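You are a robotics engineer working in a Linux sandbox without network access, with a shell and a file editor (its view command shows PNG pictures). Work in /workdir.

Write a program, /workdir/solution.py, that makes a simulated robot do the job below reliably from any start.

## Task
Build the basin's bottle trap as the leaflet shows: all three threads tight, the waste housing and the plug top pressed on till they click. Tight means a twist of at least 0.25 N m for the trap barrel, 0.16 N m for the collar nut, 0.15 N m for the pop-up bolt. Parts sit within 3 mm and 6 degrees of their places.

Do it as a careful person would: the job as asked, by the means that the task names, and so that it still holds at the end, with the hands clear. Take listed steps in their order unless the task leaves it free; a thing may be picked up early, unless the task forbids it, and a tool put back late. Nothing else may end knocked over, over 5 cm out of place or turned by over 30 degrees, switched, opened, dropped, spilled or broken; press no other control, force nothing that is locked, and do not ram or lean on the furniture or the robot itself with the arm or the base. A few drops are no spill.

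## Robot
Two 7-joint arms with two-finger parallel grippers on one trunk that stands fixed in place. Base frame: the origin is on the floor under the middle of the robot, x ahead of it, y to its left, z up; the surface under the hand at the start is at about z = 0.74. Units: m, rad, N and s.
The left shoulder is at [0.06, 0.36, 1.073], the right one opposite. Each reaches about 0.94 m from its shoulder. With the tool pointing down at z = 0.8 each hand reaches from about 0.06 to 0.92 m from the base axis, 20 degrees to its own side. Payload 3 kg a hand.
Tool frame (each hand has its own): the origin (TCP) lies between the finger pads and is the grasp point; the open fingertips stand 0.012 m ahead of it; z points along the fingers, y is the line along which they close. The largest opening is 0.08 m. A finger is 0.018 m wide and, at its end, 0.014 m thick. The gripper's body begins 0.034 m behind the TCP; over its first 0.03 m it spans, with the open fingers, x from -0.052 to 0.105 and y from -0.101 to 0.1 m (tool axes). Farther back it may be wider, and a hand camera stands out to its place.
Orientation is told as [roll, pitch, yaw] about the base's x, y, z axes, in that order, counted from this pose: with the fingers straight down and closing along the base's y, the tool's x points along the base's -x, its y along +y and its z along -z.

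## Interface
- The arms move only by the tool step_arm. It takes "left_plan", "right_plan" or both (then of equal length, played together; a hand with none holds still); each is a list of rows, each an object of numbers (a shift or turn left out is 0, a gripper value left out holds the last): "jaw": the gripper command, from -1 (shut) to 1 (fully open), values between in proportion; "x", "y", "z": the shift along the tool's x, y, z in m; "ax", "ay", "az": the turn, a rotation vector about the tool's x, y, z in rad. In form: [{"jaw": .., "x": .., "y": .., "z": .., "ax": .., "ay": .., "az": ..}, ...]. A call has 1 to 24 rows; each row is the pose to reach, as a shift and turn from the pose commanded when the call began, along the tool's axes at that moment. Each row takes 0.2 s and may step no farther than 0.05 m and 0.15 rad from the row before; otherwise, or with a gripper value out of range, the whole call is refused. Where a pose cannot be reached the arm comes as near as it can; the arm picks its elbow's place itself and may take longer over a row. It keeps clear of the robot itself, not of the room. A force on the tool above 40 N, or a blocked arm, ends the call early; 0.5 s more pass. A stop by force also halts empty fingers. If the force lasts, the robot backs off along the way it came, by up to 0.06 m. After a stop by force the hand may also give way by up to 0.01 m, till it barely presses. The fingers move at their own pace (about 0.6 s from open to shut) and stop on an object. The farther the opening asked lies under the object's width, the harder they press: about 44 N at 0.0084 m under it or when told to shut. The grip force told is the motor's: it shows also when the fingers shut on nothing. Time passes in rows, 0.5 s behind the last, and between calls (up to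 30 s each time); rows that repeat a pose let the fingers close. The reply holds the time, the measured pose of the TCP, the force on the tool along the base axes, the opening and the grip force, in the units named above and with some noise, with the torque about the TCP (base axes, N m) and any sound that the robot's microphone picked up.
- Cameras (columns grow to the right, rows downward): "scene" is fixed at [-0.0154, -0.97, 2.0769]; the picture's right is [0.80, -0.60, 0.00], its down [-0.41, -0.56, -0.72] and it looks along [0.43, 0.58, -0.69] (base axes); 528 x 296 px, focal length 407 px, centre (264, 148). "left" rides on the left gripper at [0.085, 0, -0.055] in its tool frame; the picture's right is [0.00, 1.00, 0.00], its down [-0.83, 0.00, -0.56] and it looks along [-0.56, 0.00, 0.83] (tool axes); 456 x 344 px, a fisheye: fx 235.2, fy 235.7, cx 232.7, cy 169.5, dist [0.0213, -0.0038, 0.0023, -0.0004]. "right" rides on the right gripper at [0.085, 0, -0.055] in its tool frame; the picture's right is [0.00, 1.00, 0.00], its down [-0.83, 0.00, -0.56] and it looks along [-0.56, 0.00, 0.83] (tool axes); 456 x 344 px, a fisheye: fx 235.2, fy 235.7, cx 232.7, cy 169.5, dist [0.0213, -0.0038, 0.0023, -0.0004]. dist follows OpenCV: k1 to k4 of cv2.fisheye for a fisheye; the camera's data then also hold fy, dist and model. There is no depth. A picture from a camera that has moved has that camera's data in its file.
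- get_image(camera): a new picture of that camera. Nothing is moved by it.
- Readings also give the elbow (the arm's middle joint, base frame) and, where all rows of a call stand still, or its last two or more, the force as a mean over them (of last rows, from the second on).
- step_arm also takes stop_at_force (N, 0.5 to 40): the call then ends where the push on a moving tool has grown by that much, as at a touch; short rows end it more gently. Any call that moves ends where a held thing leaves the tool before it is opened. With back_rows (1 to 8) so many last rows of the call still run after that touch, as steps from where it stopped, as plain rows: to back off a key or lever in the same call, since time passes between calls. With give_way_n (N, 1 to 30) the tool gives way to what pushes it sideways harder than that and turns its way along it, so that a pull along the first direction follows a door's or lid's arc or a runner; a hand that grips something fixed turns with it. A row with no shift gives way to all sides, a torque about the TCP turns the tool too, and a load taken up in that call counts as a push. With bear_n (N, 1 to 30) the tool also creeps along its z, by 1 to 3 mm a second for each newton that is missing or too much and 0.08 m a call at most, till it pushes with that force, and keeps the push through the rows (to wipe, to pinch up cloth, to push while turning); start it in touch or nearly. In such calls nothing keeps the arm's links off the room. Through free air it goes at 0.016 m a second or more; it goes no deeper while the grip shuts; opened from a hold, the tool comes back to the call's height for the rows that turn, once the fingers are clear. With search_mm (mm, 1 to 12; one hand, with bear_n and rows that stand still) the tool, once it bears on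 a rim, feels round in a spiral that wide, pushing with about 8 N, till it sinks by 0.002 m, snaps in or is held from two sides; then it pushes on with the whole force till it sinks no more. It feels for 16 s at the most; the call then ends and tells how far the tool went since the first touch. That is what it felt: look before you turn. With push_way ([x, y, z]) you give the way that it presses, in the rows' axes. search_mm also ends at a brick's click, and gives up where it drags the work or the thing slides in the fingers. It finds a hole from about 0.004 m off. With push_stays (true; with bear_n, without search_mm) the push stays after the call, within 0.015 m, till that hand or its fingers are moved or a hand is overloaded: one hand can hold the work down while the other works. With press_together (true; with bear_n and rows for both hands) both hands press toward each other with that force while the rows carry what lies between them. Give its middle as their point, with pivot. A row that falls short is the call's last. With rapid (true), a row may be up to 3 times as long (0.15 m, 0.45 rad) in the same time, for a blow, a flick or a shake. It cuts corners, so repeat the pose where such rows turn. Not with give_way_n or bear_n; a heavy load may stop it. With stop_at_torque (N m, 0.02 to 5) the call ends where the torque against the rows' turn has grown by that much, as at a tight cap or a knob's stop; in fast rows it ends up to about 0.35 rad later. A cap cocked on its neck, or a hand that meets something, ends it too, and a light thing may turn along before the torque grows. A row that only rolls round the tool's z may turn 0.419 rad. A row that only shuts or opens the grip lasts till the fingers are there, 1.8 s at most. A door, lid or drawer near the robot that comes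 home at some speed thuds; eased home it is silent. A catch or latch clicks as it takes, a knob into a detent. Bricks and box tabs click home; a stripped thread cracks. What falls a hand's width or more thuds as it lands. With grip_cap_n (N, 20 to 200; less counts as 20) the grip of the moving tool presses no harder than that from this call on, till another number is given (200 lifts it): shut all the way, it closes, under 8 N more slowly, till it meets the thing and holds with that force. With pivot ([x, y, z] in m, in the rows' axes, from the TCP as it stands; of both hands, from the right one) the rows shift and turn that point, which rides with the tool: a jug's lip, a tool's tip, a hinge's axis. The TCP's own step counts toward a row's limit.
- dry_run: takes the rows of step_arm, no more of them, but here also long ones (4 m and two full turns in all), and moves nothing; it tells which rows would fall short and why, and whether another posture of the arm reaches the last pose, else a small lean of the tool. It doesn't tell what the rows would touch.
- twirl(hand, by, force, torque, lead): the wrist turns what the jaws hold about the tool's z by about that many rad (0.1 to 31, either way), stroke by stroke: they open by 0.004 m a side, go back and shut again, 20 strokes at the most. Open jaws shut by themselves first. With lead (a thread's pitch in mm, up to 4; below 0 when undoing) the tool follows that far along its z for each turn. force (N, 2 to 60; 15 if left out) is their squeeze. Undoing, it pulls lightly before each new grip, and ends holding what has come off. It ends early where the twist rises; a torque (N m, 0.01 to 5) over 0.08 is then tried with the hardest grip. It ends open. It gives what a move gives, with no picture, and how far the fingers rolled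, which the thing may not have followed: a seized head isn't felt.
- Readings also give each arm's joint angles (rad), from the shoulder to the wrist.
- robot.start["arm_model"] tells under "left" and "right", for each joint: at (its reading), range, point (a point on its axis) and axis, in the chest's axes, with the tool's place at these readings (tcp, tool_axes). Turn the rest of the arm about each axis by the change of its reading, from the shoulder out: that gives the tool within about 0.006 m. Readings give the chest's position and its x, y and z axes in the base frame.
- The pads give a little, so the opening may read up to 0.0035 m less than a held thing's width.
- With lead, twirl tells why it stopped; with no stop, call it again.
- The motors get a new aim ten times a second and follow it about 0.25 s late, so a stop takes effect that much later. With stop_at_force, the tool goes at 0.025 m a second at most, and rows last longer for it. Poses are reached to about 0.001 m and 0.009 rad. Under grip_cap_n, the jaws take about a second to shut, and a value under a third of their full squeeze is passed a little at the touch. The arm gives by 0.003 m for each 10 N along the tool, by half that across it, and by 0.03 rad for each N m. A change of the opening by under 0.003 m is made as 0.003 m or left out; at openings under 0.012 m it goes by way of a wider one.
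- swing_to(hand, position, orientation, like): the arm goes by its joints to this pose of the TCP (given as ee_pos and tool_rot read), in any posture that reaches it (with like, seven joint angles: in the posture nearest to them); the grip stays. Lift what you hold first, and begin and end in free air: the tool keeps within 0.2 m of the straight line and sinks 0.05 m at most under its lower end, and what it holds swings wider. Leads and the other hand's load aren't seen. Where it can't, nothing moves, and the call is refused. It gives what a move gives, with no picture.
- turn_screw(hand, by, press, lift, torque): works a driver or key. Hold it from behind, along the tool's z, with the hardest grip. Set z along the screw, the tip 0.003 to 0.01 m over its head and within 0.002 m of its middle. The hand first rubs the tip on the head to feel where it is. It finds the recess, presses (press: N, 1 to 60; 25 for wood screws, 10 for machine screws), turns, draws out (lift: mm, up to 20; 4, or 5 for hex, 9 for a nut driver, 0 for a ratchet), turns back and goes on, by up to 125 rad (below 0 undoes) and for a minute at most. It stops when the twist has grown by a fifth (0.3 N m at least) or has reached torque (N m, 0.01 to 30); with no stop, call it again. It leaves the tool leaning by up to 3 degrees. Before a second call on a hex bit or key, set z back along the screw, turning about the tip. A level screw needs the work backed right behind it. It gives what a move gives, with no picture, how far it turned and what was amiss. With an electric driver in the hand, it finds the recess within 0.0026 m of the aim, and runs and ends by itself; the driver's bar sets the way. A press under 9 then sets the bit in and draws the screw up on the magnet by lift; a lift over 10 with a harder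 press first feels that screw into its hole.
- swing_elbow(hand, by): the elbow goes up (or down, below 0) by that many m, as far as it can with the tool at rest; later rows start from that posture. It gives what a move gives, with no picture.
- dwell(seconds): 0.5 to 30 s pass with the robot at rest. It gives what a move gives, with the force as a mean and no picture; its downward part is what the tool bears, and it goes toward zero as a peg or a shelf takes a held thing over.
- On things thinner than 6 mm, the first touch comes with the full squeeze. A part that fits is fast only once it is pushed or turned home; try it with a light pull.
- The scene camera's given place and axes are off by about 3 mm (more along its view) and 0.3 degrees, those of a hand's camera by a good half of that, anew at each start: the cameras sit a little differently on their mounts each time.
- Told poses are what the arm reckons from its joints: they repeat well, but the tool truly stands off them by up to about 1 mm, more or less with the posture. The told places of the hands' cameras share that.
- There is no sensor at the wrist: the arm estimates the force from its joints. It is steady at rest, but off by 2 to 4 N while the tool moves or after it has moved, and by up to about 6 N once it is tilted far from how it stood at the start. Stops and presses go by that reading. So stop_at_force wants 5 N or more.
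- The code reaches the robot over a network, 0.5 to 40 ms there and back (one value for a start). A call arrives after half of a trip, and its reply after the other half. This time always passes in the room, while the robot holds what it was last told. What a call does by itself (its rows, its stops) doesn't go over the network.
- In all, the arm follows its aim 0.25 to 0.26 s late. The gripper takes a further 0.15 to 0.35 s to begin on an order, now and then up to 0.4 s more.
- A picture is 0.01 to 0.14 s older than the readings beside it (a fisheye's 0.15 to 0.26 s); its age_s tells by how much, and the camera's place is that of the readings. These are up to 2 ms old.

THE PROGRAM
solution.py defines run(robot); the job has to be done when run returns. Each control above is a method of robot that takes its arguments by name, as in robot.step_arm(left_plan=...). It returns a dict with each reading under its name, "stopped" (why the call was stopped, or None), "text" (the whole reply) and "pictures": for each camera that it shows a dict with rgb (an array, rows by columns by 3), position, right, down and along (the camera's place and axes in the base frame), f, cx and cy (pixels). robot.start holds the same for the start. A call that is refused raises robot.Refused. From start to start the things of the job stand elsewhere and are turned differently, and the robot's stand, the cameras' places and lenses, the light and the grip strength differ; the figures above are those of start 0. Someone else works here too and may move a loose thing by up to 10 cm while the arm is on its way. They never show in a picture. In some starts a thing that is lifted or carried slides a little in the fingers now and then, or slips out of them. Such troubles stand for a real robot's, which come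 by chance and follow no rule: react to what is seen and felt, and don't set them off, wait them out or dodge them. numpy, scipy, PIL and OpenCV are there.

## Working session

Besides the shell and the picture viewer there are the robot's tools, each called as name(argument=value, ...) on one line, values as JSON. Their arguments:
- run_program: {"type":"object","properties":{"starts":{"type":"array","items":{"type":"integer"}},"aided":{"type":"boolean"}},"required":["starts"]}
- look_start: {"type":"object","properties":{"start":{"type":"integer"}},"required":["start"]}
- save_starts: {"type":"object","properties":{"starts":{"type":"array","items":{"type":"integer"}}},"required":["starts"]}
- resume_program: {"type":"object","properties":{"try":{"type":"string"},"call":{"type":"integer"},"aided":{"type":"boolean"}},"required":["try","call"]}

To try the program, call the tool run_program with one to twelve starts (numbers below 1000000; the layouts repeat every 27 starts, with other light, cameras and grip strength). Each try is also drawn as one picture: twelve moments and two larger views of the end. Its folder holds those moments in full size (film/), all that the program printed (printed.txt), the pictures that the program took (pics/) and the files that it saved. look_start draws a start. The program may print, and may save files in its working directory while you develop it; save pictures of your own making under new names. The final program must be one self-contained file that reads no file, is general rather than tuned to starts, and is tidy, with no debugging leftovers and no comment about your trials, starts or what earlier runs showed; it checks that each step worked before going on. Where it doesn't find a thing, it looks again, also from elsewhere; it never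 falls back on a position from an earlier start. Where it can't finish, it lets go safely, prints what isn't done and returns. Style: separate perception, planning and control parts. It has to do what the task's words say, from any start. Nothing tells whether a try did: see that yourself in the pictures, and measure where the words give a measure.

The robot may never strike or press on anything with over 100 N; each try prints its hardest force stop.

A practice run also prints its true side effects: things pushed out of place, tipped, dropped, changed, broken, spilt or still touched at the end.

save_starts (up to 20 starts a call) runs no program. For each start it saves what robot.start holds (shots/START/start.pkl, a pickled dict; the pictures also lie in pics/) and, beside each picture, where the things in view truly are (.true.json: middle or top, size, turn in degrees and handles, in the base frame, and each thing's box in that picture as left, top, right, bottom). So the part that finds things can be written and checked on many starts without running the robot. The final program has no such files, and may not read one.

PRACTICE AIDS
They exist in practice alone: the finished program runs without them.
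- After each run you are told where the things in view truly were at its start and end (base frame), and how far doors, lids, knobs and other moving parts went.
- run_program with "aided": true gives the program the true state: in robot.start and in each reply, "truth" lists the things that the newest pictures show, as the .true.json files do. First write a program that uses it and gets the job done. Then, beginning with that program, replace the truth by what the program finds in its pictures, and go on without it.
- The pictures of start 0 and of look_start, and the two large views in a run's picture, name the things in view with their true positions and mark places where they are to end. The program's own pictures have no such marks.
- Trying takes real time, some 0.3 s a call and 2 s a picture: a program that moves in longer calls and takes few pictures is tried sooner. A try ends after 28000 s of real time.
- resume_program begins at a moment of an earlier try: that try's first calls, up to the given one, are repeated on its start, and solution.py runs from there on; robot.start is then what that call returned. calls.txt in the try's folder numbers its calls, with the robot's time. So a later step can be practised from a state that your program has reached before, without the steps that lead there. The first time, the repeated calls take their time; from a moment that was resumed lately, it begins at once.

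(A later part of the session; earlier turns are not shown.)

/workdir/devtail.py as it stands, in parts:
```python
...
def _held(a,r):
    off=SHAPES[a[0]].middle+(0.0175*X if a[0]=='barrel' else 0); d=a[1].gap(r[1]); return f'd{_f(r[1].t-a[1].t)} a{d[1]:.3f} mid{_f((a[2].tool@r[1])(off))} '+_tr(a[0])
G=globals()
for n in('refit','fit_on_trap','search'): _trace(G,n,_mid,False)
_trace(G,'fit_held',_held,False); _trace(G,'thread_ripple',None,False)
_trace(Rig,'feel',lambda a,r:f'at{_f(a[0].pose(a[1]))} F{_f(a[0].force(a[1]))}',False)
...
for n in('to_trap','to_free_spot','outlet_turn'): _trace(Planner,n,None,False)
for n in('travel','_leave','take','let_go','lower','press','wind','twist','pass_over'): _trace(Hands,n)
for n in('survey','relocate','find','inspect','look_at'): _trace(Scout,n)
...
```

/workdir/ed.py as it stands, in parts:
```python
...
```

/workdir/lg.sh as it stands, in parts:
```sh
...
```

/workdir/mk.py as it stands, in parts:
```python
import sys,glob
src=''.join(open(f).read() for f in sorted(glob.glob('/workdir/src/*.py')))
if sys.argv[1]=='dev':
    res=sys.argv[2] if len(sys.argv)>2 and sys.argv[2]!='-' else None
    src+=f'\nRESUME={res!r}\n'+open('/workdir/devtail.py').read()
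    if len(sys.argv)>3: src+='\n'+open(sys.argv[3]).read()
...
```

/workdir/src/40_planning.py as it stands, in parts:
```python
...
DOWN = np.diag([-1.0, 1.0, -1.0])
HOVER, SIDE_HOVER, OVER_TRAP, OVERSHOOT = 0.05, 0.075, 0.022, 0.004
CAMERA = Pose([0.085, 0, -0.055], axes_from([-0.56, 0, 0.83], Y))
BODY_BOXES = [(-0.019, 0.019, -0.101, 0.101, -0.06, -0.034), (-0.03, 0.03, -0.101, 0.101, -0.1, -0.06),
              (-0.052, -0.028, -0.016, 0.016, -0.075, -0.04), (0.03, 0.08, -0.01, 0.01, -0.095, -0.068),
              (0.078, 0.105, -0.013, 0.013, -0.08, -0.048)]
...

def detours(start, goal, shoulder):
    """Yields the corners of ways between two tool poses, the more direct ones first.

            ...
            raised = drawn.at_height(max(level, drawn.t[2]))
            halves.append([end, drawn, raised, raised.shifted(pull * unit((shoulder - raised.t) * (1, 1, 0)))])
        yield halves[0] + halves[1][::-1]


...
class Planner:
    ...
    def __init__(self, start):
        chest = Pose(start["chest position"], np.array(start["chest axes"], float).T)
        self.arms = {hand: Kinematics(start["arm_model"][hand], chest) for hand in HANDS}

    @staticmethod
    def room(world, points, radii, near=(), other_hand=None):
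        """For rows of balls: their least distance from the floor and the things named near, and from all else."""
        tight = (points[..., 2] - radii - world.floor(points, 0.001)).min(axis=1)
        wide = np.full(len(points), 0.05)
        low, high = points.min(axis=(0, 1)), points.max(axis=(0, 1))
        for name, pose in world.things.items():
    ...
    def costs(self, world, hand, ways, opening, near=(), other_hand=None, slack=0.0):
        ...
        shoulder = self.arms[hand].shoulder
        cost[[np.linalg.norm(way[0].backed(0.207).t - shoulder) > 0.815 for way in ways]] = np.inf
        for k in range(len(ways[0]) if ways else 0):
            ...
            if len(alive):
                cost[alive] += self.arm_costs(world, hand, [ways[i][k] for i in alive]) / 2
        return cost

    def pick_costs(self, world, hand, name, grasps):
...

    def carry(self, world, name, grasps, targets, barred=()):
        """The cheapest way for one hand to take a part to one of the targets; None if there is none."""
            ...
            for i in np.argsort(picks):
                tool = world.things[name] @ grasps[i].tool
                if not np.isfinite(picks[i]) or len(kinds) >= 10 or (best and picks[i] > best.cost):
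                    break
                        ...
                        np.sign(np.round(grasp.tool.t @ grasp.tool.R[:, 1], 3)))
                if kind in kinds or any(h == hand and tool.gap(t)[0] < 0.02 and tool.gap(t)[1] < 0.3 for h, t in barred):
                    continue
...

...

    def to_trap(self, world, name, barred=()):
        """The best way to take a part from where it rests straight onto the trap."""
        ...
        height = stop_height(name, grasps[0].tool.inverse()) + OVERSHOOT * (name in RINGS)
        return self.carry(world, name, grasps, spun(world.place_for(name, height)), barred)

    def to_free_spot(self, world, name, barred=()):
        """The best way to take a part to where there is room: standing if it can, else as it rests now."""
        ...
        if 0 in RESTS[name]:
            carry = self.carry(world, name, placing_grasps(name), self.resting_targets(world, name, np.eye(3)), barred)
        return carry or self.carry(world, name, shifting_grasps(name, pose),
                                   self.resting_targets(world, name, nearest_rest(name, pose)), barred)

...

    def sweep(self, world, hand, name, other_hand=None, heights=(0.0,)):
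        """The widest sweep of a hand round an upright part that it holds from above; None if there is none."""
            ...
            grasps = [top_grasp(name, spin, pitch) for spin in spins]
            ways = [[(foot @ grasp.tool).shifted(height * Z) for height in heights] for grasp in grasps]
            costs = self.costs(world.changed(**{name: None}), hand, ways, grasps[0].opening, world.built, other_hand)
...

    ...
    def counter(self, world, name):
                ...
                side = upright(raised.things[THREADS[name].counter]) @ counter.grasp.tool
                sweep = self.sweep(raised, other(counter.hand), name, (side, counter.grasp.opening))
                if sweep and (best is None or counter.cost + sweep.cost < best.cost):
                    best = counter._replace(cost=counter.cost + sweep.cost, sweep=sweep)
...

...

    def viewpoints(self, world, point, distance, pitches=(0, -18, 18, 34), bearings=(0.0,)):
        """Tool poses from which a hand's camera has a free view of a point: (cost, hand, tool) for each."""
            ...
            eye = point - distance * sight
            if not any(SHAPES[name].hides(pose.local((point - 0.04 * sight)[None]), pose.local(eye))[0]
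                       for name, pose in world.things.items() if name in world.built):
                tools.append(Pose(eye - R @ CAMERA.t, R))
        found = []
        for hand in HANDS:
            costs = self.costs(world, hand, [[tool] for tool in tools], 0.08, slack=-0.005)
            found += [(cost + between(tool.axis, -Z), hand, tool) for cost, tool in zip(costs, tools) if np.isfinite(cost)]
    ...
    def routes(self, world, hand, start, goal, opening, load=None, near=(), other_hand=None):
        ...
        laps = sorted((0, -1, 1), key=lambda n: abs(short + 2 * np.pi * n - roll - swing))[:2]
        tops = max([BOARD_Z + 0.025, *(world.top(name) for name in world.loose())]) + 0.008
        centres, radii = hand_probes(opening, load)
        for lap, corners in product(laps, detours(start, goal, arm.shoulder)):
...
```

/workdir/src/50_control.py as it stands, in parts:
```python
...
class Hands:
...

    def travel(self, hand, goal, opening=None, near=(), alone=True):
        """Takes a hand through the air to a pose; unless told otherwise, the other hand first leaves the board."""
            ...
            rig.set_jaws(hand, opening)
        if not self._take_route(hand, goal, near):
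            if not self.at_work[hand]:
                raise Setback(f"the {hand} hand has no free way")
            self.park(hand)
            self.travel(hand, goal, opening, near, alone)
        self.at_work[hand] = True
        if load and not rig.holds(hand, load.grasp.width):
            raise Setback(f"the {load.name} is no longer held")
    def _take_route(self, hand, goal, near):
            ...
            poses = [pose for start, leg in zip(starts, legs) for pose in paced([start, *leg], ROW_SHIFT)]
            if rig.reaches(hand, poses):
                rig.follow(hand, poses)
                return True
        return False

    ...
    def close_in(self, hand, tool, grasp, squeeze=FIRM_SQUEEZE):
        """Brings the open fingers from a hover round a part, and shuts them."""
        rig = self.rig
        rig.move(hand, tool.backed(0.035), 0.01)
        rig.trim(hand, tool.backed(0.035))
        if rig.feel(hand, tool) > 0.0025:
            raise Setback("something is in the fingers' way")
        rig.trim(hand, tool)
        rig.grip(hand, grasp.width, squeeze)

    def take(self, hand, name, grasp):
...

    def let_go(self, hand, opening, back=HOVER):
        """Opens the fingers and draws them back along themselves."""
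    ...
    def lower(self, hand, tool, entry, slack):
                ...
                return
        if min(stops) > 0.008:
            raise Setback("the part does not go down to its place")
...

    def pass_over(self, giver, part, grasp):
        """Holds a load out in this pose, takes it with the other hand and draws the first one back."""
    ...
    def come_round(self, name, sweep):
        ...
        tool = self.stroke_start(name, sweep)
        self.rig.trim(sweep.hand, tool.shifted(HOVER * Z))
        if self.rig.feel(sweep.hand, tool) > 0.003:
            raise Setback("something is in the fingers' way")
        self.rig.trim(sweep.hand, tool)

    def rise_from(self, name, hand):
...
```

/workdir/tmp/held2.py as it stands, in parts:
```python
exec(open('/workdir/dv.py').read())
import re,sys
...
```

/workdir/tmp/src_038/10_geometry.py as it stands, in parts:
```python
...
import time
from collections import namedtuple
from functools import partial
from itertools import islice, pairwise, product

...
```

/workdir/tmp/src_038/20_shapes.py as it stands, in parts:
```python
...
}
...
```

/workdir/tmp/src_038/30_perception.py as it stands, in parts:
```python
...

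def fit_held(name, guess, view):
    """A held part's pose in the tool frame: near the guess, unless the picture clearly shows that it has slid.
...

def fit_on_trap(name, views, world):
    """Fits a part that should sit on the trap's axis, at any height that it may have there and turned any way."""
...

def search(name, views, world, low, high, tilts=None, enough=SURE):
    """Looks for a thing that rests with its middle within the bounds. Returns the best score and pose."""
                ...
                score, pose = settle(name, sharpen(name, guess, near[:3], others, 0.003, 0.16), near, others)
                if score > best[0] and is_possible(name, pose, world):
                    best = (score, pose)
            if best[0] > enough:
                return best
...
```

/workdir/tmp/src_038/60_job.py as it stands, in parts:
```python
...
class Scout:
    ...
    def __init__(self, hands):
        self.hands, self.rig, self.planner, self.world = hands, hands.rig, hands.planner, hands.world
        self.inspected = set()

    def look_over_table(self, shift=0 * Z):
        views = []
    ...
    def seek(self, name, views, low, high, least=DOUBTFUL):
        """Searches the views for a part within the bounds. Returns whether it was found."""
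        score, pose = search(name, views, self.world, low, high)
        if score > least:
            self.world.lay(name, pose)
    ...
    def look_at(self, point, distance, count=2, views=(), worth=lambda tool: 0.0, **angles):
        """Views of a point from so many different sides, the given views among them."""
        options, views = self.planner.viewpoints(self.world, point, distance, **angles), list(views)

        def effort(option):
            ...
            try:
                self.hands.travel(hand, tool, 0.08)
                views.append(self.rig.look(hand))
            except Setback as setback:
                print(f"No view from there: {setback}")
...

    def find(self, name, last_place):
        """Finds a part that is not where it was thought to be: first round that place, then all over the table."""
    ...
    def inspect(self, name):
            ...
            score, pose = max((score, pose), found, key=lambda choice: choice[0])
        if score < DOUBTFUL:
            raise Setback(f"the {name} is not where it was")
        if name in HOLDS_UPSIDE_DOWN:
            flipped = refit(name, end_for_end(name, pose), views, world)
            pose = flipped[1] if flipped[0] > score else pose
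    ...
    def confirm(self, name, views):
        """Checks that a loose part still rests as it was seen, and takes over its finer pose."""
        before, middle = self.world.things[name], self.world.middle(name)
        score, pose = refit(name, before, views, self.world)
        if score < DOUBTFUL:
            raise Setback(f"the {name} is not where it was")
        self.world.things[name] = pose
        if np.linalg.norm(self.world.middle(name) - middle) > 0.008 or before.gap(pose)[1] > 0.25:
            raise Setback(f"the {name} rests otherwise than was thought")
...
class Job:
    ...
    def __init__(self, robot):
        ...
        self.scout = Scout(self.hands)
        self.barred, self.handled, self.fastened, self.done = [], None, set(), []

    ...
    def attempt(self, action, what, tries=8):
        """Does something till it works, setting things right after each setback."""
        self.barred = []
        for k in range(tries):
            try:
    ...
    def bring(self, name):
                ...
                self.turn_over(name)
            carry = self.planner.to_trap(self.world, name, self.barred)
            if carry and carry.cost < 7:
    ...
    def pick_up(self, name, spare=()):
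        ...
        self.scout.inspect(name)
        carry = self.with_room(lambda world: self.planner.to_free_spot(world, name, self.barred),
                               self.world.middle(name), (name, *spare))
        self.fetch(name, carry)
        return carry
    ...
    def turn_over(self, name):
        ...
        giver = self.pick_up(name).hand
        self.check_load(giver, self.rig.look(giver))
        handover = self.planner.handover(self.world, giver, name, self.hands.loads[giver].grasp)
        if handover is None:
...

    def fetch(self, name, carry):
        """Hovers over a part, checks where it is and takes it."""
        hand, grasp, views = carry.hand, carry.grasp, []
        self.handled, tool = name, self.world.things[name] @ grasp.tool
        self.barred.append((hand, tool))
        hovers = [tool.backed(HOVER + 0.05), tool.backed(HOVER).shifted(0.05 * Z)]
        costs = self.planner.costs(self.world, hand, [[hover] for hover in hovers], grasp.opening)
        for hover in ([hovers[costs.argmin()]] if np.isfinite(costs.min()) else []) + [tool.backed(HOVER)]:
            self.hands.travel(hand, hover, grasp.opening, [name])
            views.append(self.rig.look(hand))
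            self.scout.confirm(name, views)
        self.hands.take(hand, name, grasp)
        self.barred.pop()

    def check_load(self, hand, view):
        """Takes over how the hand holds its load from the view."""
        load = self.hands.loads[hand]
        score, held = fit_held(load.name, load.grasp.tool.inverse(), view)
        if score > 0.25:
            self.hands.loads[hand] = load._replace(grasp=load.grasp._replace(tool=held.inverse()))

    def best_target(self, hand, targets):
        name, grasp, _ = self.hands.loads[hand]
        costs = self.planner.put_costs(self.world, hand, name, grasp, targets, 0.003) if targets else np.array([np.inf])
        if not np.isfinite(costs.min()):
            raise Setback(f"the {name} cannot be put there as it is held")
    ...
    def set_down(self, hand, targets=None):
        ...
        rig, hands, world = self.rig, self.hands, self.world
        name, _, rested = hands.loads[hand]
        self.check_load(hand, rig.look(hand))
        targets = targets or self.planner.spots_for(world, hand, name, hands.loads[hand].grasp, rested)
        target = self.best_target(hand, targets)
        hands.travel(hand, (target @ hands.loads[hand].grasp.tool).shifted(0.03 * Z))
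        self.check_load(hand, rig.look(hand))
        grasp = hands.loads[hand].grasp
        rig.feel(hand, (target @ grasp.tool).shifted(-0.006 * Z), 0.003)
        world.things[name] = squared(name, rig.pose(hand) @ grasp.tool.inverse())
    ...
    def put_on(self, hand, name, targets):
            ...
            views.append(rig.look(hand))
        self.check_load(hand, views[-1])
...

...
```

```bash
cd /workdir; cat > tmp/e.py <<'E'
import sys; sys.path.insert(0,'/workdir')
from ed import sub
sub('10','from collections import namedtuple\n','from collections import namedtuple\nfrom contextlib import contextmanager\n')
# perception
s=open('/workdir/src/30_perception.py').read()
a=s.index('def fit_held('); b=s.index('def fit_on_trap(')
s=s[:a]+'''def fit_held(name, guess, views):
    """Fits a held part near the guess. The first view is the holding hand's; poses are in that tool's frame."""
    views, across = [view.seen_from(views[0].tool) for view in views], 0.001 if name in RINGS else 0.0004
    score, pose = settle(name, guess, views, (), (0.0007, across, 0.0007, 10 * across, 0.03, 0.008), known=True)
    return score, guess.toward(pose, 0.5)


def fit_slid(name, guess, views):
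    """Fits a held part that may have slid and swung between the pads; views and poses are as in fit_held."""
    views, across = [view.seen_from(views[0].tool) for view in views], 0.001 if name in RINGS else 0.0004
    shifts = lattice([0.001 * X, 0.001 * Z], (16, 11)) + 0.008 * Z
    shifts = shifts[np.linalg.norm(shifts, axis=1) < 0.019]
    swung = [guess.turned(angle * Y, PAD_CENTRE * Z) for angle in np.arange(-0.7, 0.71, 0.05)]
    scores = np.array([edge_score(name, pose, views, shifts)[0] for pose in swung])
    k, m = np.unravel_index(scores.argmax(), scores.shape)
    spread = (0.002, across, 0.002, 10 * across, 0.05, 0.008)
    return settle(name, swung[k].shifted(shifts[m]), views, (), spread, known=True)


'''+s[b:]
open('/workdir/src/30_perception.py','w').write(s)
sub('30','''def search(name, views, world, low, high, tilts=None, enough=SURE):''','''def search(name, views, world, low, high, tilts=None, refuted=lambda pose: False):''')
sub('30','if score > best[0] and is_possible(name, pose, world):','if score > best[0] and is_possible(name, pose, world) and not refuted(pose):')
sub('30','if best[0] > enough:','if best[0] > SURE:')
# planning
sub('40','HOVER, SIDE_HOVER, OVER_TRAP, OVERSHOOT = 0.05, 0.075, 0.022, 0.004\n','''HOVER, SIDE_HOVER, OVER_TRAP, OVERSHOOT = 0.05, 0.075, 0.022, 0.004
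# The wrist lies so far behind the TCP, and can be at most so far from the shoulder.
WRIST, ARM_LENGTH = 0.207, 0.815
''')
sub('40','''def detours(start, goal, shoulder):''','''def within_reach(tool, shoulder):
    """The tool's pose, with its wrist leaning toward the shoulder as far as the arm needs."""
    arm = tool.backed(WRIST).t - shoulder
    return tool.turned(max(np.linalg.norm(arm) + 0.025 - ARM_LENGTH, 0) / WRIST * unit(np.cross(arm, Z)), tool.t)


def detours(start, goal, shoulder):''')
sub('40','''            halves.append([end, drawn, raised, raised.shifted(pull * unit((shoulder - raised.t) * (1, 1, 0)))])
''','''            pulled = raised.shifted(pull * unit((shoulder - raised.t) * (1, 1, 0)))
            halves.append([end, drawn, within_reach(raised, shoulder), within_reach(pulled, shoulder)])
''')
sub('40','''        self.arms = {hand: Kinematics(start["arm_model"][hand], chest) for hand in HANDS}
''','''        self.arms = {hand: Kinematics(start["arm_model"][hand], chest) for hand in HANDS}
        self.shunned = []

    def setbacks(self, hand, way):
        """How often the hand has had a setback at or near a pose of this way."""
        return sum(any((np.array(tool.gap(pose)) < (0.02, 0.3)).all() for pose in way)
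                   for each, tool in self.shunned if each == hand)
''')
sub('40','way[0].backed(0.207).t - shoulder) > 0.815','way[0].backed(WRIST).t - shoulder) > ARM_LENGTH')
sub('40','''                cost[alive] += self.arm_costs(world, hand, [ways[i][k] for i in alive]) / 2
        return cost
''','''                cost[alive] += self.arm_costs(world, hand, [ways[i][k] for i in alive]) / 2
        return cost + [4 * self.setbacks(hand, way) for way in ways]
''')
sub('40','def carry(self, world, name, grasps, targets, barred=()):','def carry(self, world, name, grasps, targets):')
sub('40','''                tool = world.things[name] @ grasps[i].tool
                if not np.isfinite''','''                if not np.isfinite''')
sub('40','''if kind in kinds or any(h == hand and tool.gap(t)[0] < 0.02 and tool.gap(t)[1] < 0.3 for h, t in barred):''','if kind in kinds:')
sub('40','def to_trap(self, world, name, barred=()):','def to_trap(self, world, name):')
sub('40','spun(world.place_for(name, height)), barred)','spun(world.place_for(name, height)))')
sub('40','def to_free_spot(self, world, name, barred=()):','def to_free_spot(self, world, name):')
sub('40','np.eye(3)), barred)','np.eye(3)))')
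sub('40','nearest_rest(name, pose)), barred)','nearest_rest(name, pose)))')
sub('40','def sweep(self, world, hand, name, other_hand=None, heights=(0.0,)):','def sweep(self, world, hand, name, other_hand=None, hover=HOVER):')
sub('40','for height in heights] for grasp','for height in (0, hover)] for grasp')
sub('40','''                sweep = self.sweep(raised, other(counter.hand), name, (side, counter.grasp.opening))
''','''                beside, hover = (side, counter.grasp.opening), max(HOVER - counter.lift, 0)
                sweep = self.sweep(raised, other(counter.hand), name, beside, hover)
''')
sub('40','def viewpoints(self, world, point, distance, pitches','def viewpoints(self, world, point, distance, other_hand=None, pitches')
sub('40','''            if not any(SHAPES[name].hides(pose.local((point - 0.04 * sight)[None]), pose.local(eye))[0]
                       for name, pose in world.things.items() if name in world.built):
                tools''','''            line = point - np.outer(np.arange(0.04, distance, 0.01), sight)
            hidden = any(SHAPES[name].hides(pose.local(line[:1]), pose.local(eye))[0]
                         for name, pose in world.things.items() if name in world.built)
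            if not (hidden or other_hand and hand_distance(line, *other_hand).min() < 0.015):
                tools''')
sub('40','for tool in tools], 0.08, slack=-0.005)','for tool in tools], 0.08, (), other_hand, -0.005)')
sub('40','''        tops = max([BOARD_Z + 0.025, *(world.top(name) for name in world.loose())]) + 0.008
''','''        lying = [name for name in world.loose() if not world.is_at_trap(world.things[name])]
        tops = max([BOARD_Z + 0.025, *map(world.top, lying)]) + 0.008
''')
# control
sub('50','''    def travel(self, hand, goal, opening=None, near=(), alone=True):''','''    @contextmanager
    def trying(self, hand, tool):
        """Has later plans shun this pose of the hand if what is done there ends in a setback."""
        try:
            yield
        except Setback:
            self.planner.shunned.append((hand, tool))
            raise

    def travel(self, hand, goal, opening=None, near=(), alone=True):''')
sub('50','''        if not self._take_route(hand, goal, near):
            if not self.at_work[hand]:
                raise Setback(f"the {hand} hand has no free way")
            self.park(hand)
            self.travel(hand, goal, opening, near, alone)
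        self.at_work[hand] = True
''','''        with self.trying(hand, goal):
            while not self._take_route(hand, goal, near):
                if not self.at_work[hand]:
                    raise Setback(f"the {hand} hand has no free way")
                self.park(hand)
''')
sub('50','''            if rig.reaches(hand, poses):
                rig.follow(hand, poses)
''','''            if rig.reaches(hand, poses):
                self.at_work[hand] = True
                rig.follow(hand, poses)
''')
sub('50','''        rig = self.rig
        rig.move(hand, tool.backed(0.035), 0.01)
        rig.trim(hand, tool.backed(0.035))
        if rig.feel(hand, tool) > 0.0025:
            raise Setback("something is in the fingers' way")
        rig.trim(hand, tool)
        rig.grip(hand, grasp.width, squeeze)
''','''        with self.trying(hand, tool):
            self.rig.move(hand, tool.backed(0.035), 0.01)
            self.feel_in(hand, tool.backed(0.035), tool)
            self.rig.grip(hand, grasp.width, squeeze)

    def feel_in(self, hand, start, tool):
        """Takes the open fingers from a start straight to where they are round a part."""
        self.rig.trim(hand, start)
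        if self.rig.feel(hand, tool) > 0.003:
            raise Setback("something is in the fingers' way")
        self.rig.trim(hand, tool)
''')
sub('50','''        self.rig.trim(sweep.hand, tool.shifted(HOVER * Z))
        if self.rig.feel(sweep.hand, tool) > 0.003:
            raise Setback("something is in the fingers' way")
        self.rig.trim(sweep.hand, tool)
''','''        with self.trying(sweep.hand, tool):
            self.feel_in(sweep.hand, tool.shifted(HOVER * Z), tool)
''')
sub('50','if min(stops) > 0.008:','if min(stops) > 0.0045:')
sub('50','''    def pass_over(self, giver''','''    def hook_over(self, hand, tool, ring):
        """Lowers a ring that is held by its wall over a rim: the far side first, which is then drawn against the rim.

        Returns whether the arm reaches that.
        """
        rig, inward = self.rig, unit((ring.t - tool.t) * (1, 1, 0))
        dipped = tool.turned(0.14 * np.cross(Z, inward), tool.at_height(ring.t[2]).t).shifted(0.0045 * Z)
        beyond, drawn = dipped.shifted(0.002 * inward), -0.0007 * inward
        if not rig.reaches(hand, [beyond.shifted(0.01 * Z), beyond]):
            return False
        self.sink(hand, beyond, 0.01, 0.0)
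        for goal in (dipped, tool.shifted(0.001 * Z), tool.shifted(-OVERSHOOT * Z)):
            rig.feel(hand, goal.shifted(drawn), 0.002)
        return True

    def pass_over(self, giver''')
# job
sub('60','''        self.inspected = set()

''','''        self.inspected, self.misses = set(), []

''')
sub('60','''        score, pose = search(name, views, self.world, low, high)
''','''        def refuted(pose):
            return sum(each == name and pose.gap(missed)[0] < 0.02 for each, missed in self.misses) > 1

        score, pose = search(name, views, self.world, low, high, refuted=refuted)
''')
sub('60','''        """Searches the views for a part within the bounds. Returns whether it was found."""
''','''        """Searches the views for a part, but not where it was twice missed from close by. Returns whether it is found."""
''')
sub('60','''        if score < DOUBTFUL:
            raise Setback(f"the {name} is not where it was")
        if name in HOLDS''','''        if score < DOUBTFUL:
            self.misses.append((name, world.things[name]))
            raise Setback(f"the {name} is not where it was")
        if name in HOLDS''')
sub('60','''        """Views of a point from so many different sides, the given views among them."""
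        options, views = self.planner.viewpoints(self.world, point, distance, **angles), list(views)
''','''        """Views of a point from so many different sides, the given views among them. A hand with a load holds still."""
        busy = [hand for hand in HANDS if self.hands.loads[hand]]
        beside = (self.rig.pose(busy[0]), self.rig.width(busy[0])) if busy else None
        options = self.planner.viewpoints(self.world, point, distance, beside, **angles)
        options, views = [option for option in options if option[1] not in busy], list(views)
''')
sub('60','''                self.hands.travel(hand, tool, 0.08)
                views.append(self.rig.look(hand))
            except''','''                self.hands.travel(hand, tool, 0.08, alone=not busy)
                views.append(self.rig.look(hand))
            except''')
sub('60','''    def find(self, name, last_place):''','''    def look_at_load(self, view):
        """A hand's view of its load, and one by the other hand if that has a way there."""
        (name, grasp, _), helper = self.hands.loads[view.hand], other(view.hand)
        self.world.things[name] = view.tool @ grasp.tool.inverse()
        try:
            views = self.look_at(self.world.middle(name), 0.19, 2, [view], pitches=(-18, -34, -50, 90))
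            if self.hands.at_work[helper]:
                self.hands.park(helper)
            return views
        finally:
            del self.world.things[name]

    def check_load(self, view):
        """Takes over how a hand holds its load. Returns how well the view bears that out."""
        load = self.hands.loads[view.hand]
        score, held = fit_held(load.name, load.grasp.tool.inverse(), [view])
        if score > 0.25:
            self.hands.hold_as(view.hand, held)
        return score

    def check_slide(self, view):
        """Like check_load; but where the load seems to have slid, the other hand's camera has to bear that out."""
        name, grasp, _ = self.hands.loads[view.hand]
        held, near = grasp.tool.inverse(), self.check_load(view)
        score, slid = fit_slid(name, held, [view])
        if score > 1.2 * near and (np.array(held.gap(slid)) > (0.002, 0.06)).any():
            views = self.look_at_load(view)
            score, slid = fit_slid(name, held, views)
            if score > max((1.2 if len(views) > 1 else 1.8) * fit_held(name, held, views)[0], 0.25):
                self.hands.hold_as(view.hand, slid)

    def find(self, name, last_place):''')
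sub('50','''    def let_go(self, hand''','''    def hold_as(self, hand, held):
        """Notes the pose that a hand's load has in its tool frame."""
        load = self.loads[hand]
        self.loads[hand] = load._replace(grasp=load.grasp._replace(tool=held.inverse()))

    def let_go(self, hand''')
sub('60','''        before, middle = self.world.things[name], self.world.middle(name)
        score, pose = refit(name, before, views, self.world)
''','''        before, middle = self.world.things[name], self.world.middle(name)
        if self.world.is_at_trap(before):
            score, pose = settle(name, before, views, self.world.others(name), AT_HEIGHT, known=True)
        else:
            score, pose = refit(name, before, views, self.world)
''')
sub('60','self.barred, self.handled, self.fastened, self.done = [], None, set(), []','self.handled, self.fastened, self.done = None, set(), []')
sub('60','        self.barred = []\n','        self.planner.shunned.clear()\n')
sub('60','self.planner.to_trap(self.world, name, self.barred)','self.planner.to_trap(self.world, name)')
sub('60','''        carry = self.with_room(lambda world: self.planner.to_free_spot(world, name, self.barred),
                               self.world.middle(name), (name, *spare))
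''','''        carry = self.with_room(partial(self.planner.to_free_spot, name=name), self.world.middle(name), (name, *spare))
''')
sub('60','''        self.check_load(giver, self.rig.look(giver))
''','')
s=open('/workdir/src/60_job.py').read()
a=s.index('    def fetch(self'); b=s.index('    def best_target(')
s=s[:a]+'''    def fetch(self, name, carry):
        """Hovers over a part, checks where it is, takes it and checks that the hand has it."""
        rig, hands, (_, hand, grasp, _), views = self.rig, self.hands, carry, []
        self.handled, tool = name, self.world.things[name] @ grasp.tool
        hovers = [tool.backed(HOVER + 0.05), tool.backed(HOVER).shifted(0.05 * Z)]
        costs = self.planner.costs(self.world, hand, [[hover] for hover in hovers], grasp.opening)
        with hands.trying(hand, tool):
            for hover in ([hovers[costs.argmin()]] if np.isfinite(costs.min()) else []) + [tool.backed(HOVER)]:
                hands.travel(hand, hover, grasp.opening, [name])
                views.append(rig.look(hand))
                self.scout.confirm(name, views)
        hands.take(hand, name, grasp)
        rested = hands.loads[hand].rested
        if self.scout.check_load(rig.look(hand)) < 0.22 and self.world.is_at_trap(rested):
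            rig.feel(hand, rested @ grasp.tool)
            hands.let_go(hand, release_opening(grasp))
            raise Setback(f"the hand has taken something other than the {name}")

'''+s[b:]
open('/workdir/src/60_job.py','w').write(s)
sub('60','''        name, _, rested = hands.loads[hand]
        self.check_load(hand, rig.look(hand))
        targets = targets or self.planner.spots_for(world, hand, name, hands.loads[hand].grasp, rested)
        target = self.best_target(hand, targets)
        hands.travel(hand, (target @ hands.loads[hand].grasp.tool).shifted(0.03 * Z))
        self.check_load(hand, rig.look(hand))
        grasp = hands.loads[hand].grasp
''','''        name, grasp, rested = hands.loads[hand]
        target = self.best_target(hand, targets or self.planner.spots_for(world, hand, name, grasp, rested))
        hands.travel(hand, (target @ grasp.tool).shifted(0.03 * Z))
''')
sub('60','''        self.check_load(hand, rig.look(hand))
        target = self.best_target(hand, targets)
        over''','''        target = self.best_target(hand, targets)
        over''')
sub('60','''        self.check_load(hand, views[-1])
''','''        self.scout.check_slide(views[-1])
''')
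sub('60','''        hands.lower(hand, (target @ grasp.tool).shifted(longer * Z), max(step.entry - height, 0.002), step.slack)
''','''        tool = (target @ grasp.tool).shifted(longer * Z)
        if not (name == "washer" and hands.hook_over(hand, tool, target)):
            hands.lower(hand, tool, max(step.entry - height, 0.002), step.slack)
''')
sub('60','''        for angle in np.arange(sweep.angle, 0.3, -0.4):
            tool, axis = hands.stroke_start(name, sweep), self.world.things[name].t
            if self.rig.reaches(sweep.hand, [tool.turned(-a * Z, axis) for a in np.linspace(0, angle + 0.15, 16)]):
                return sweep._replace(angle=angle)
        raise Setback(f"the {sweep.hand} hand cannot turn the {name}")
''','''        tool, axis = hands.stroke_start(name, sweep), self.world.things[name].t
        with hands.trying(sweep.hand, tool):
            for angle in np.arange(sweep.angle, 0.3, -0.4):
                if self.rig.reaches(sweep.hand, [tool.turned(-a * Z, axis) for a in np.linspace(0, angle + 0.15, 16)]):
                    return sweep._replace(angle=angle)
            raise Setback(f"the {sweep.hand} hand cannot turn the {name}")
''')
d=open('/workdir/devtail.py').read()
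d=d.replace("mid{_f((a[2].tool@r[1])(off))}","mid{_f((a[2][0].tool@r[1])(off))}").replace("_trace(G,'fit_held',_held,False);","_trace(G,'fit_held',_held,False); _trace(G,'fit_slid',_held,False);").replace("'twist','pass_over')","'twist','pass_over','hook_over','hold_as')")
open('/workdir/devtail.py','w').write(d)
E
python tmp/e.py && python mk.py dev && grep -n "barred\|check_load" src/*.py; cat tmp/plan.py
```

```text
src/60_job.py:120:    def check_load(self, view):
src/60_job.py:129:        """Like check_load; but where the load seems to have slid, the other hand's camera has to bear that out."""
src/60_job.py:131:        held, near = grasp.tool.inverse(), self.check_load(view)
src/60_job.py:428:        if self.scout.check_load(rig.look(hand)) < 0.22 and self.world.is_at_trap(rested):
import os; os.environ['OMP_NUM_THREADS']=os.environ['OPENBLAS_NUM_THREADS']='1'
import sys,json; sys.path.insert(0,'/workdir')
from dv import *
def world_of(st):
    T={}
    for f in glob.glob(f'/workdir/shots/{st}/pics/*.true.json'): T.update({TN[t['name']]:t for t in json.load(open(f))['things'] if t['name'] in TN})
    w=World(); P={k:tpose(t) for k,t in T.items()}
    det=glob.glob(f'/workdir/tmp/det_031_start{216+st}.pkl')
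    if det:
        D=pickle.load(open(det[0],'rb'))['things']
        for k in STEPS:
            if k not in P or (T[k]['tilt'] and (st,k) not in((2,'barrel'),(8,'washer'))): P[k]=Pose(*D[k])
    if 'base' not in P: P['base']=Pose([0.79,0.07 if st==19 else -0.03,BOARD_Z])
    w.set_board(Pose([*P['base'].t[:2],BOARD_Z]))
    for k in STEPS:
        if k in P:
            p=P[k]
            if k=='barrel' and not det:
                s=np.sign(p.R[2,1]); p=p.turned(-0.19*s*p.axis*(1 if np.cross(p.axis,p.R[:,0])[2]*s>0 else -1),p.t)
            sk=p(SHAPES[k].skin); d=(sk[:,2]-w.floor(sk)).min(); w.things[k]=squared(k,p.shifted(-d*Z))
    w.built=['base']; return w
def desc(c): return f"{c.hand[0]}{np.degrees(np.arctan2(c.grasp.tool.R[2,0],-c.grasp.tool.R[2,2])):.0f}/{c.cost:.1f}"
def aside(pl,w,n):
    c=pl.to_free_spot(w,n)
    if c is None: return f'{n[:4]}:CANT '
    w.things[n]=squared(n,c.targets[pl.put_costs(w,c.hand,n,c.grasp,c.targets).argmin()]); return f'{n[:4]}>{desc(c)} '
def one(st):
    start=pickle.load(open(f'/workdir/shots/{st}/start.pkl','rb')); pl=Planner(start); w=world_of(st); out=f'{st:2d} {np.round(w.board.t[:2],2)} '; t0=time.time()
    for n in w.loose()[3:]:
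        if w.aside(n)<0.14 and pl.will_be_blocked(w,n): out+=aside(pl,w,n)
    out+='| '
    for n in list(STEPS)[1:]:
        if n in w.things:
            c=pl.to_trap(w,n)
            if c is None: out+=aside(pl,w,n); c=pl.to_trap(w,n)
            if c is None: out+=f'{n[:4]}:NONE '
            elif c.cost>c.grasp.cost+1.5: out+=f'{n[:4]}:{desc(c)} '
        w.things[n]=w.place_for(n,STEPS[n].seat); w.built.append(n)
        if n in THREADS:
            S=[s for s in (pl.sweep(w,h,n) for h in HANDS) if s]; s=min(S,key=lambda s:s.cost) if S else None
            a=pl.outlet_turn(w,n)
            if a is None: out+=f'[{n[:4]} NOHOLD] '; continue
            w=w.with_trap(lambda p:p.turned(-a*Z,p.t)); c=pl.counter(w,n)
            out+=f'[{s.hand[0]}{s.angle:.1f}/{s.cost:.1f} {c.hand[0]}{np.degrees(azimuth((upright(w.things[THREADS[n].counter])@c.grasp.tool).axis)):.0f} {c.lift or ""} {c.sweep.angle:.1f}/{c.cost:.1f}] '
    return out+f't{time.time()-t0:.0f}'
def plot(w,tools=(),sc=1000,label=''):
    im=np.full((int(0.4*sc),int(0.9*sc),3),255,np.uint8); c=w.board.t
    def px(p): return np.c_[(c[1]+0.45-p[:,1])*sc,(c[0]+0.2-p[:,0])*sc].astype(int)
    cv2.polylines(im,[px(w.board(np.array([[a*BOARD_HALF[0],b*BOARD_HALF[1],0] for a,b in((1,1),(1,-1),(-1,-1),(-1,1))])))],True,(0,0,0))
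    for n,p in w.things.items():
        for u in px(p(SHAPES[n].skin)): cv2.circle(im,tuple(int(a) for a in u),1,(120,120,120),-1)
        cv2.putText(im,n+(f' {np.degrees(p.tilt):.0f}' if p.tilt>0.03 else ''),tuple(int(a) for a in px(p.t[None])[0]),0,0.45,(255,0,0),1)
    for t,o in tools:
        for u in px(t(hand_probes(o)[0])): cv2.circle(im,tuple(int(a) for a in u),1,(0,0,255),-1)
    cv2.putText(im,label,(5,20),0,0.7,(0,0,0),2); return im
if __name__=='__main__':
    from multiprocessing import Pool
    with Pool(2) as p:
        for o in p.imap(one,[int(a) for a in sys.argv[1:]]): print(o,flush=True)
```

```bash
cd /workdir; python tmp/plan.py 15 17 19 0 24 25 26 11; ./lg.sh 038_start16 0 46 200 | grep -v 'travel\|_leave\|swing\|look_at'
```

```text
15 [ 0.79 -0.03] tube>l-26/0.8 bolt>r-90/1.6 | barr:l90/5.8 [r2.9/2.1 l-60 0.11 0.7/8.7] [r2.7/2.2 l-75  1.0/3.8] bolt>r-90/0.0 [r2.2/2.7 l-75  0.8/5.7] t46
17 [ 0.79 -0.03] hous>r-32/4.2 | [r2.9/2.1 l-90 0.065 1.2/5.9] wash>l32/4.8 [r2.7/2.2 l-60  0.8/4.6] [r2.2/2.7 l-75  0.8/5.6] t46
19 [0.79 0.07] | [l4.3/0.8 r75 0.065 1.8/3.3] [l4.3/0.8 r75  2.1/1.4] [l4.3/1.7 r75  0.9/5.2] t31
 0 [0.74 0.07] | barr>l-90/3.1 [l4.3/0.5 r75 0.065 1.8/3.0] [l4.3/0.5 r90  1.8/1.5] bolt:r90/5.4 [l4.3/0.5 r75  1.6/4.4] t40
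24 [0.74 0.07] hous>l-8/0.9 | [l4.3/0.5 r75 0.065 1.8/2.8] [l4.3/0.5 r75  2.1/1.0] [l4.3/0.5 r75  1.6/4.3] t40
25 [ 0.74 -0.03] flan>r-8/0.5 | [r4.3/0.5 l-75 0.065 1.8/2.9] tube>l116/0.3 [r4.3/0.5 l-75  2.1/1.1] [r4.3/0.5 l-75  1.6/4.4] t33
26 [ 0.74 -0.03] hous>r-16/0.5 bolt>r77/0.9 | [r4.3/0.5 r75 0.065 1.8/3.2] [r4.3/0.5 l-75  2.1/1.1] [r4.3/0.5 l-75  1.6/4.3] t36
11 [ 0.74 -0.03] bolt>r90/0.0 | barr>l-90/4.5 [r4.3/0.5 r60 0.065 1.8/3.2] [r4.3/0.5 l-75  2.1/1.1] [r4.3/0.5 l-75  1.6/4.4] t35
 0 0 survey
 22 19 search holder  [0.6, -0.25] [0.93, 0.25] (0) -> (0.2635 <737.1 -38.0 750.4 t7.2 x-1>) mid[0.737, -0.0366, 0.7614] 
 44 40 search holder  [0.6, -0.25] [0.93, 0.25] (0) -> (0 None) 
 44 40 PRINT While finding the parts: the board with the holder is not to be seen
 44 40 recover
 44 40 survey
```

```bash
cd /workdir; ./lg.sh 038_start16 44 70 200 | grep 'holder'; cat > tmp/t.py <<'E'
exec(open('/workdir/dv.py').read())
V=load2('038_start16'); ims=[]
H=Pose([0.74,-0.03,BOARD_Z])
for grp in (V[0:6],V[6:12],V[12:18]):
    near=best_views(grp,H.t,4); print([v.name for v in near],[round(float(colour_share('holder',H,[v])[0]),2) for v in near],settle('holder',H,near,[])[0],edge_score('holder',H,near)[0,0])
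for v in best_views(V[0:6],H.t,3)+best_views(V[12:18],H.t,1):
    im=draw(v,{},1,label=v.name); ims.append(im); m=im.copy(); m[v.colour_map('wood')[::-1,::-1]]=(255,0,255); ims.append(m)
    u=v.project(H(np.array([[-0.037,0,0.022]])))[0].astype(int); print(v.warm[u[1],u[0]],v.leafy[u[1],u[0]],v.light[u[1],u[0]])
sheet(ims,4)
E
python tmp/t.py
```

```text
 44 40 search holder  [0.6, -0.25] [0.93, 0.25] (0) -> (0 None) 
 44 40 PRINT While finding the parts: the board with the holder is not to be seen
 66 62 search holder  [0.6, -0.25] [0.93, 0.25] (0) -> (0.4458 <740.6 -30.4 744.3 t3.0 x-0>) mid[0.74, -0.0307, 0.7553] 
['5', '22', '8', '19'] [0.48, 0.44, 0.56, 0.36] 0.4198973843004571 0.40368717647121455
['27', '44', '30', '41'] [0.48, 0.83, 0.56, 0.24] 0.42897501881467964 0.4142805530469149
['49', '66', '52', '63'] [0.48, 0.4, 0.56, 0.32] 0.43186976428797674 0.4184018993240074
0.15272336 0.016774215 156.92851
0.15257871 0.01809504 143.57529
0.10084681 0.00887584 203.96211
0.15542795 0.0138786975 169.74261
```

View /workdir/tmp/a.png

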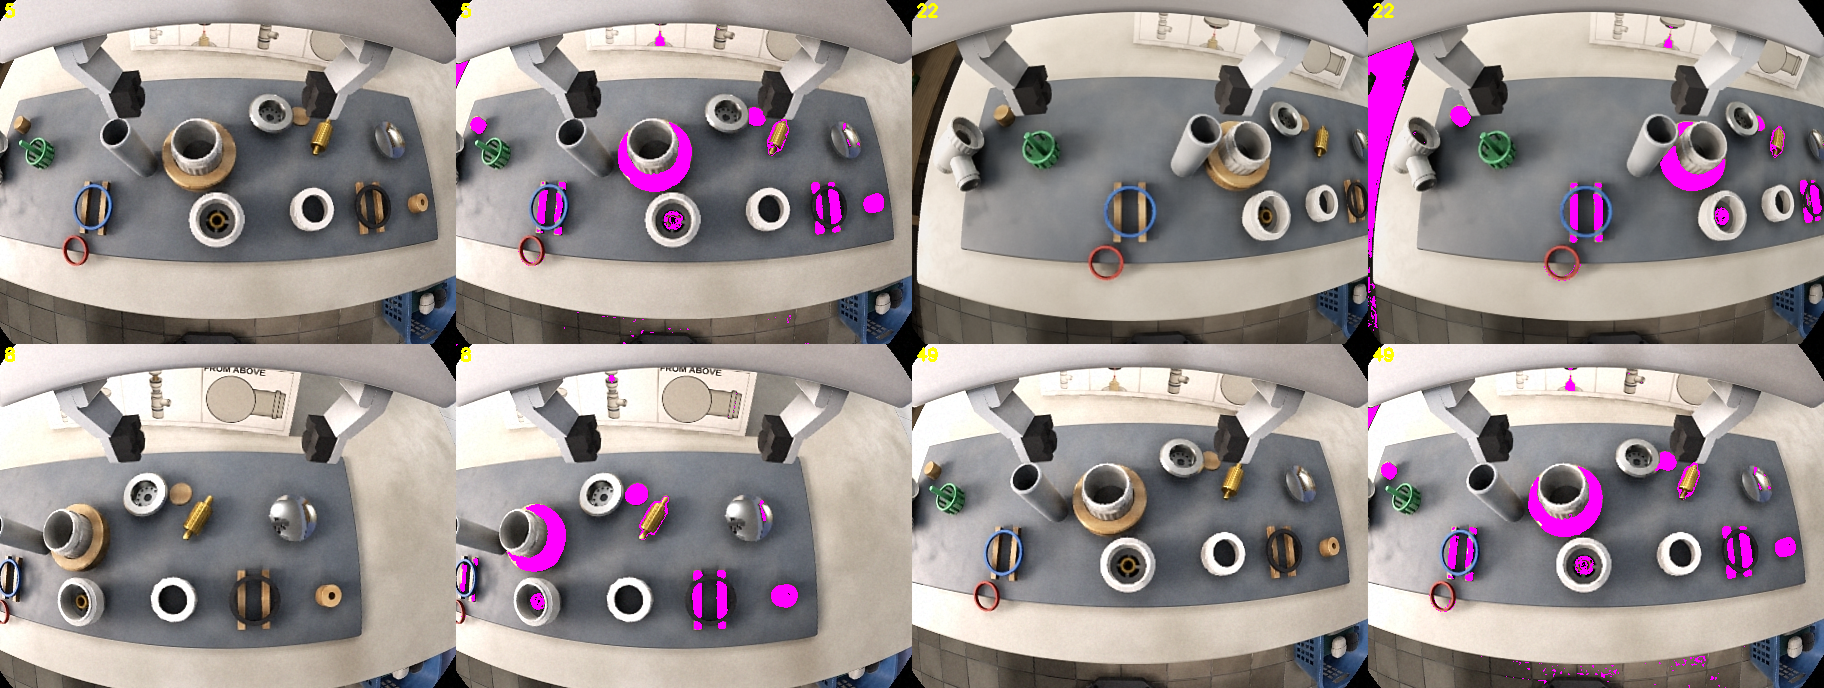

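```bash
cd /workdir; cat > tmp/e.py <<'E'
import sys; sys.path.insert(0,'/workdir')
from ed import sub
sub('20','''    "base": Shape("white", Lathe([''','''    "holder with base": Shape("wood", Lathe([
        (0, 0, 0), (45, 0, .5), (45, 19.7, .3), (43, 22, .3), (28, 22, .3), (28, 42, .2), (25.1, 42, 0), (25.1, 55, 0),
        (24.3, 56, .5), (22.5, 56, 1), (22.5, 4, .3), (0, 4, 0)])),
    "base": Shape("white", Lathe([''')
sub('30','''    score, holder = search("holder", views, World(), low, high, (0,))
''','''    score, holder = max((search(name, views, World(), low, high, (0,)) for name in ("holder with base", "holder")),
                        key=lambda found: found[0])
''')
E
python tmp/e.py; cat > tmp/t.py <<'E'
import os; os.environ['OMP_NUM_THREADS']=os.environ['OPENBLAS_NUM_THREADS']='1'
exec(open('/workdir/dv.py').read())
def one(run):
    S=pickle.load(open(f'/workdir/runs/{run}/saved.pkl','rb'))[:6]; m={h:Pose() for h in HANDS}
    V=[View(s['pic'],s['cam'],Pose(s['read'][s['cam']+'_ee_pos'],rpy2R(s['read'][s['cam']+'_tool_rot'])),0.08,m) for s in S]
    return run[-7:]+' '+' '.join(f'{r[0]:.2f} {fp(r[1]) if r[1] else None}' for r in (search(n,V,World(),*BOARD_REGION,(0,)) for n in ('holder with base','holder')))
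from multiprocessing import Pool
with Pool(2) as p:
    for o in p.imap(one,[r.split('/')[-1] for r in sorted(glob.glob('runs/03[68]_*'))]): print(o)
E
python tmp/t.py
```

```text
_start0 0.47 <740.1 70.4 749.4 t0.6 x0> 0.53 <740.0 70.5 748.4 t1.5 x-0>
_start1 0.49 <739.4 -30.2 743.6 t0.2 x0> 0.52 <739.7 -29.9 743.6 t1.4 x-0>
start10 0.41 <738.4 -30.8 747.7 t0.8 x-0> 0.48 <739.4 -30.3 746.3 t2.0 x-0>
start11 0.44 <737.7 -30.3 748.9 t1.4 x-0> 0.53 <737.7 -29.7 748.4 t1.8 x-0>
start15 0.43 <792.2 -31.2 749.5 t0.7 x0> 0.49 <792.5 -30.8 747.1 t2.7 x0>
start19 0.56 <790.6 70.0 746.3 t0.6 x-0> 0.51 <790.7 70.3 745.6 t2.8 x-0>
_start2 0.44 <740.9 -29.6 743.2 t0.6 x0> 0.33 <739.4 -29.5 752.5 t12.5 x-0>
_start3 0.41 <740.9 69.4 745.3 t0.5 x-0> 0.50 <741.1 70.4 744.0 t2.7 x-0>
_start4 0.41 <739.7 -28.5 747.0 t0.6 x-0> 0.43 <740.1 -28.6 745.9 t2.9 x-0>
_start5 0.45 <737.9 -33.2 749.6 t1.3 x-0> 0.46 <739.0 -33.5 747.7 t1.3 x-0>
_start6 0.44 <739.1 -30.3 751.4 t0.4 x0> 0.49 <738.8 -30.0 751.0 t2.0 x0>
_start8 0.46 <738.5 -31.3 747.1 t1.1 x-0> 0.50 <739.0 -30.8 745.7 t1.6 x0>
start12 0.44 <739.3 69.6 750.1 t1.0 x0> 0.42 <741.0 68.5 749.0 t2.1 x0>
start13 0.47 <740.2 -30.7 748.6 t1.1 x-0> 0.50 <741.1 -30.2 747.0 t1.8 x0>
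start14 0.46 <737.5 70.5 750.4 t2.3 x0> 0.46 <739.1 72.3 752.5 t7.1 x-1>
start16 0.32 <740.5 -30.0 743.5 t1.2 x0> 0.27 <737.1 -38.0 750.5 t7.2 x-1>
start17 0.42 <791.6 -29.8 748.2 t0.6 x-0> 0.49 <792.5 -30.0 747.1 t1.2 x-0>
start18 0.42 <738.1 -29.6 749.8 t1.2 x0> 0.50 <739.4 -29.3 748.9 t4.2 x-0>
start20 0.44 <740.3 -31.0 746.7 t1.4 x-0> 0.50 <741.3 -30.7 746.1 t2.5 x-0>
start21 0.48 <738.2 19.1 751.0 t1.0 x0> 0.50 <741.2 18.6 751.1 t3.8 x-0>
start22 0.39 <740.0 67.7 744.8 t2.1 x0> 0.42 <740.4 67.8 744.7 t2.2 x0>
start23 0.50 <738.8 19.8 750.2 t0.8 x0> 0.50 <740.1 20.7 751.6 t3.9 x-0>
_start7 0.42 <738.7 18.2 749.5 t0.9 x0> 0.47 <738.3 18.2 748.8 t2.8 x-0>
_start9 0.43 <739.9 -28.6 748.5 t0.7 x0> 0.54 <741.3 -28.5 749.7 t6.4 x-0>
```

```bash
cd /workdir; cat > tmp/e.py <<'E'
import sys; sys.path.insert(0,'/workdir')
from ed import sub
sub('30','''    score, holder = max((search(name, views, World(), low, high, (0,)) for name in ("holder with base", "holder")),
                        key=lambda found: found[0])
    if score < 0.3:
        return None
''','''    for name in ("holder with base", "holder"):
        score, holder = search(name, views, World(), low, high, (0,))
        if score > 0.27:
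            break
    else:
        return None
''')
E
python tmp/e.py; python mk.py dev; cp -r src tmp/src_040
```

```text
(no output)
```

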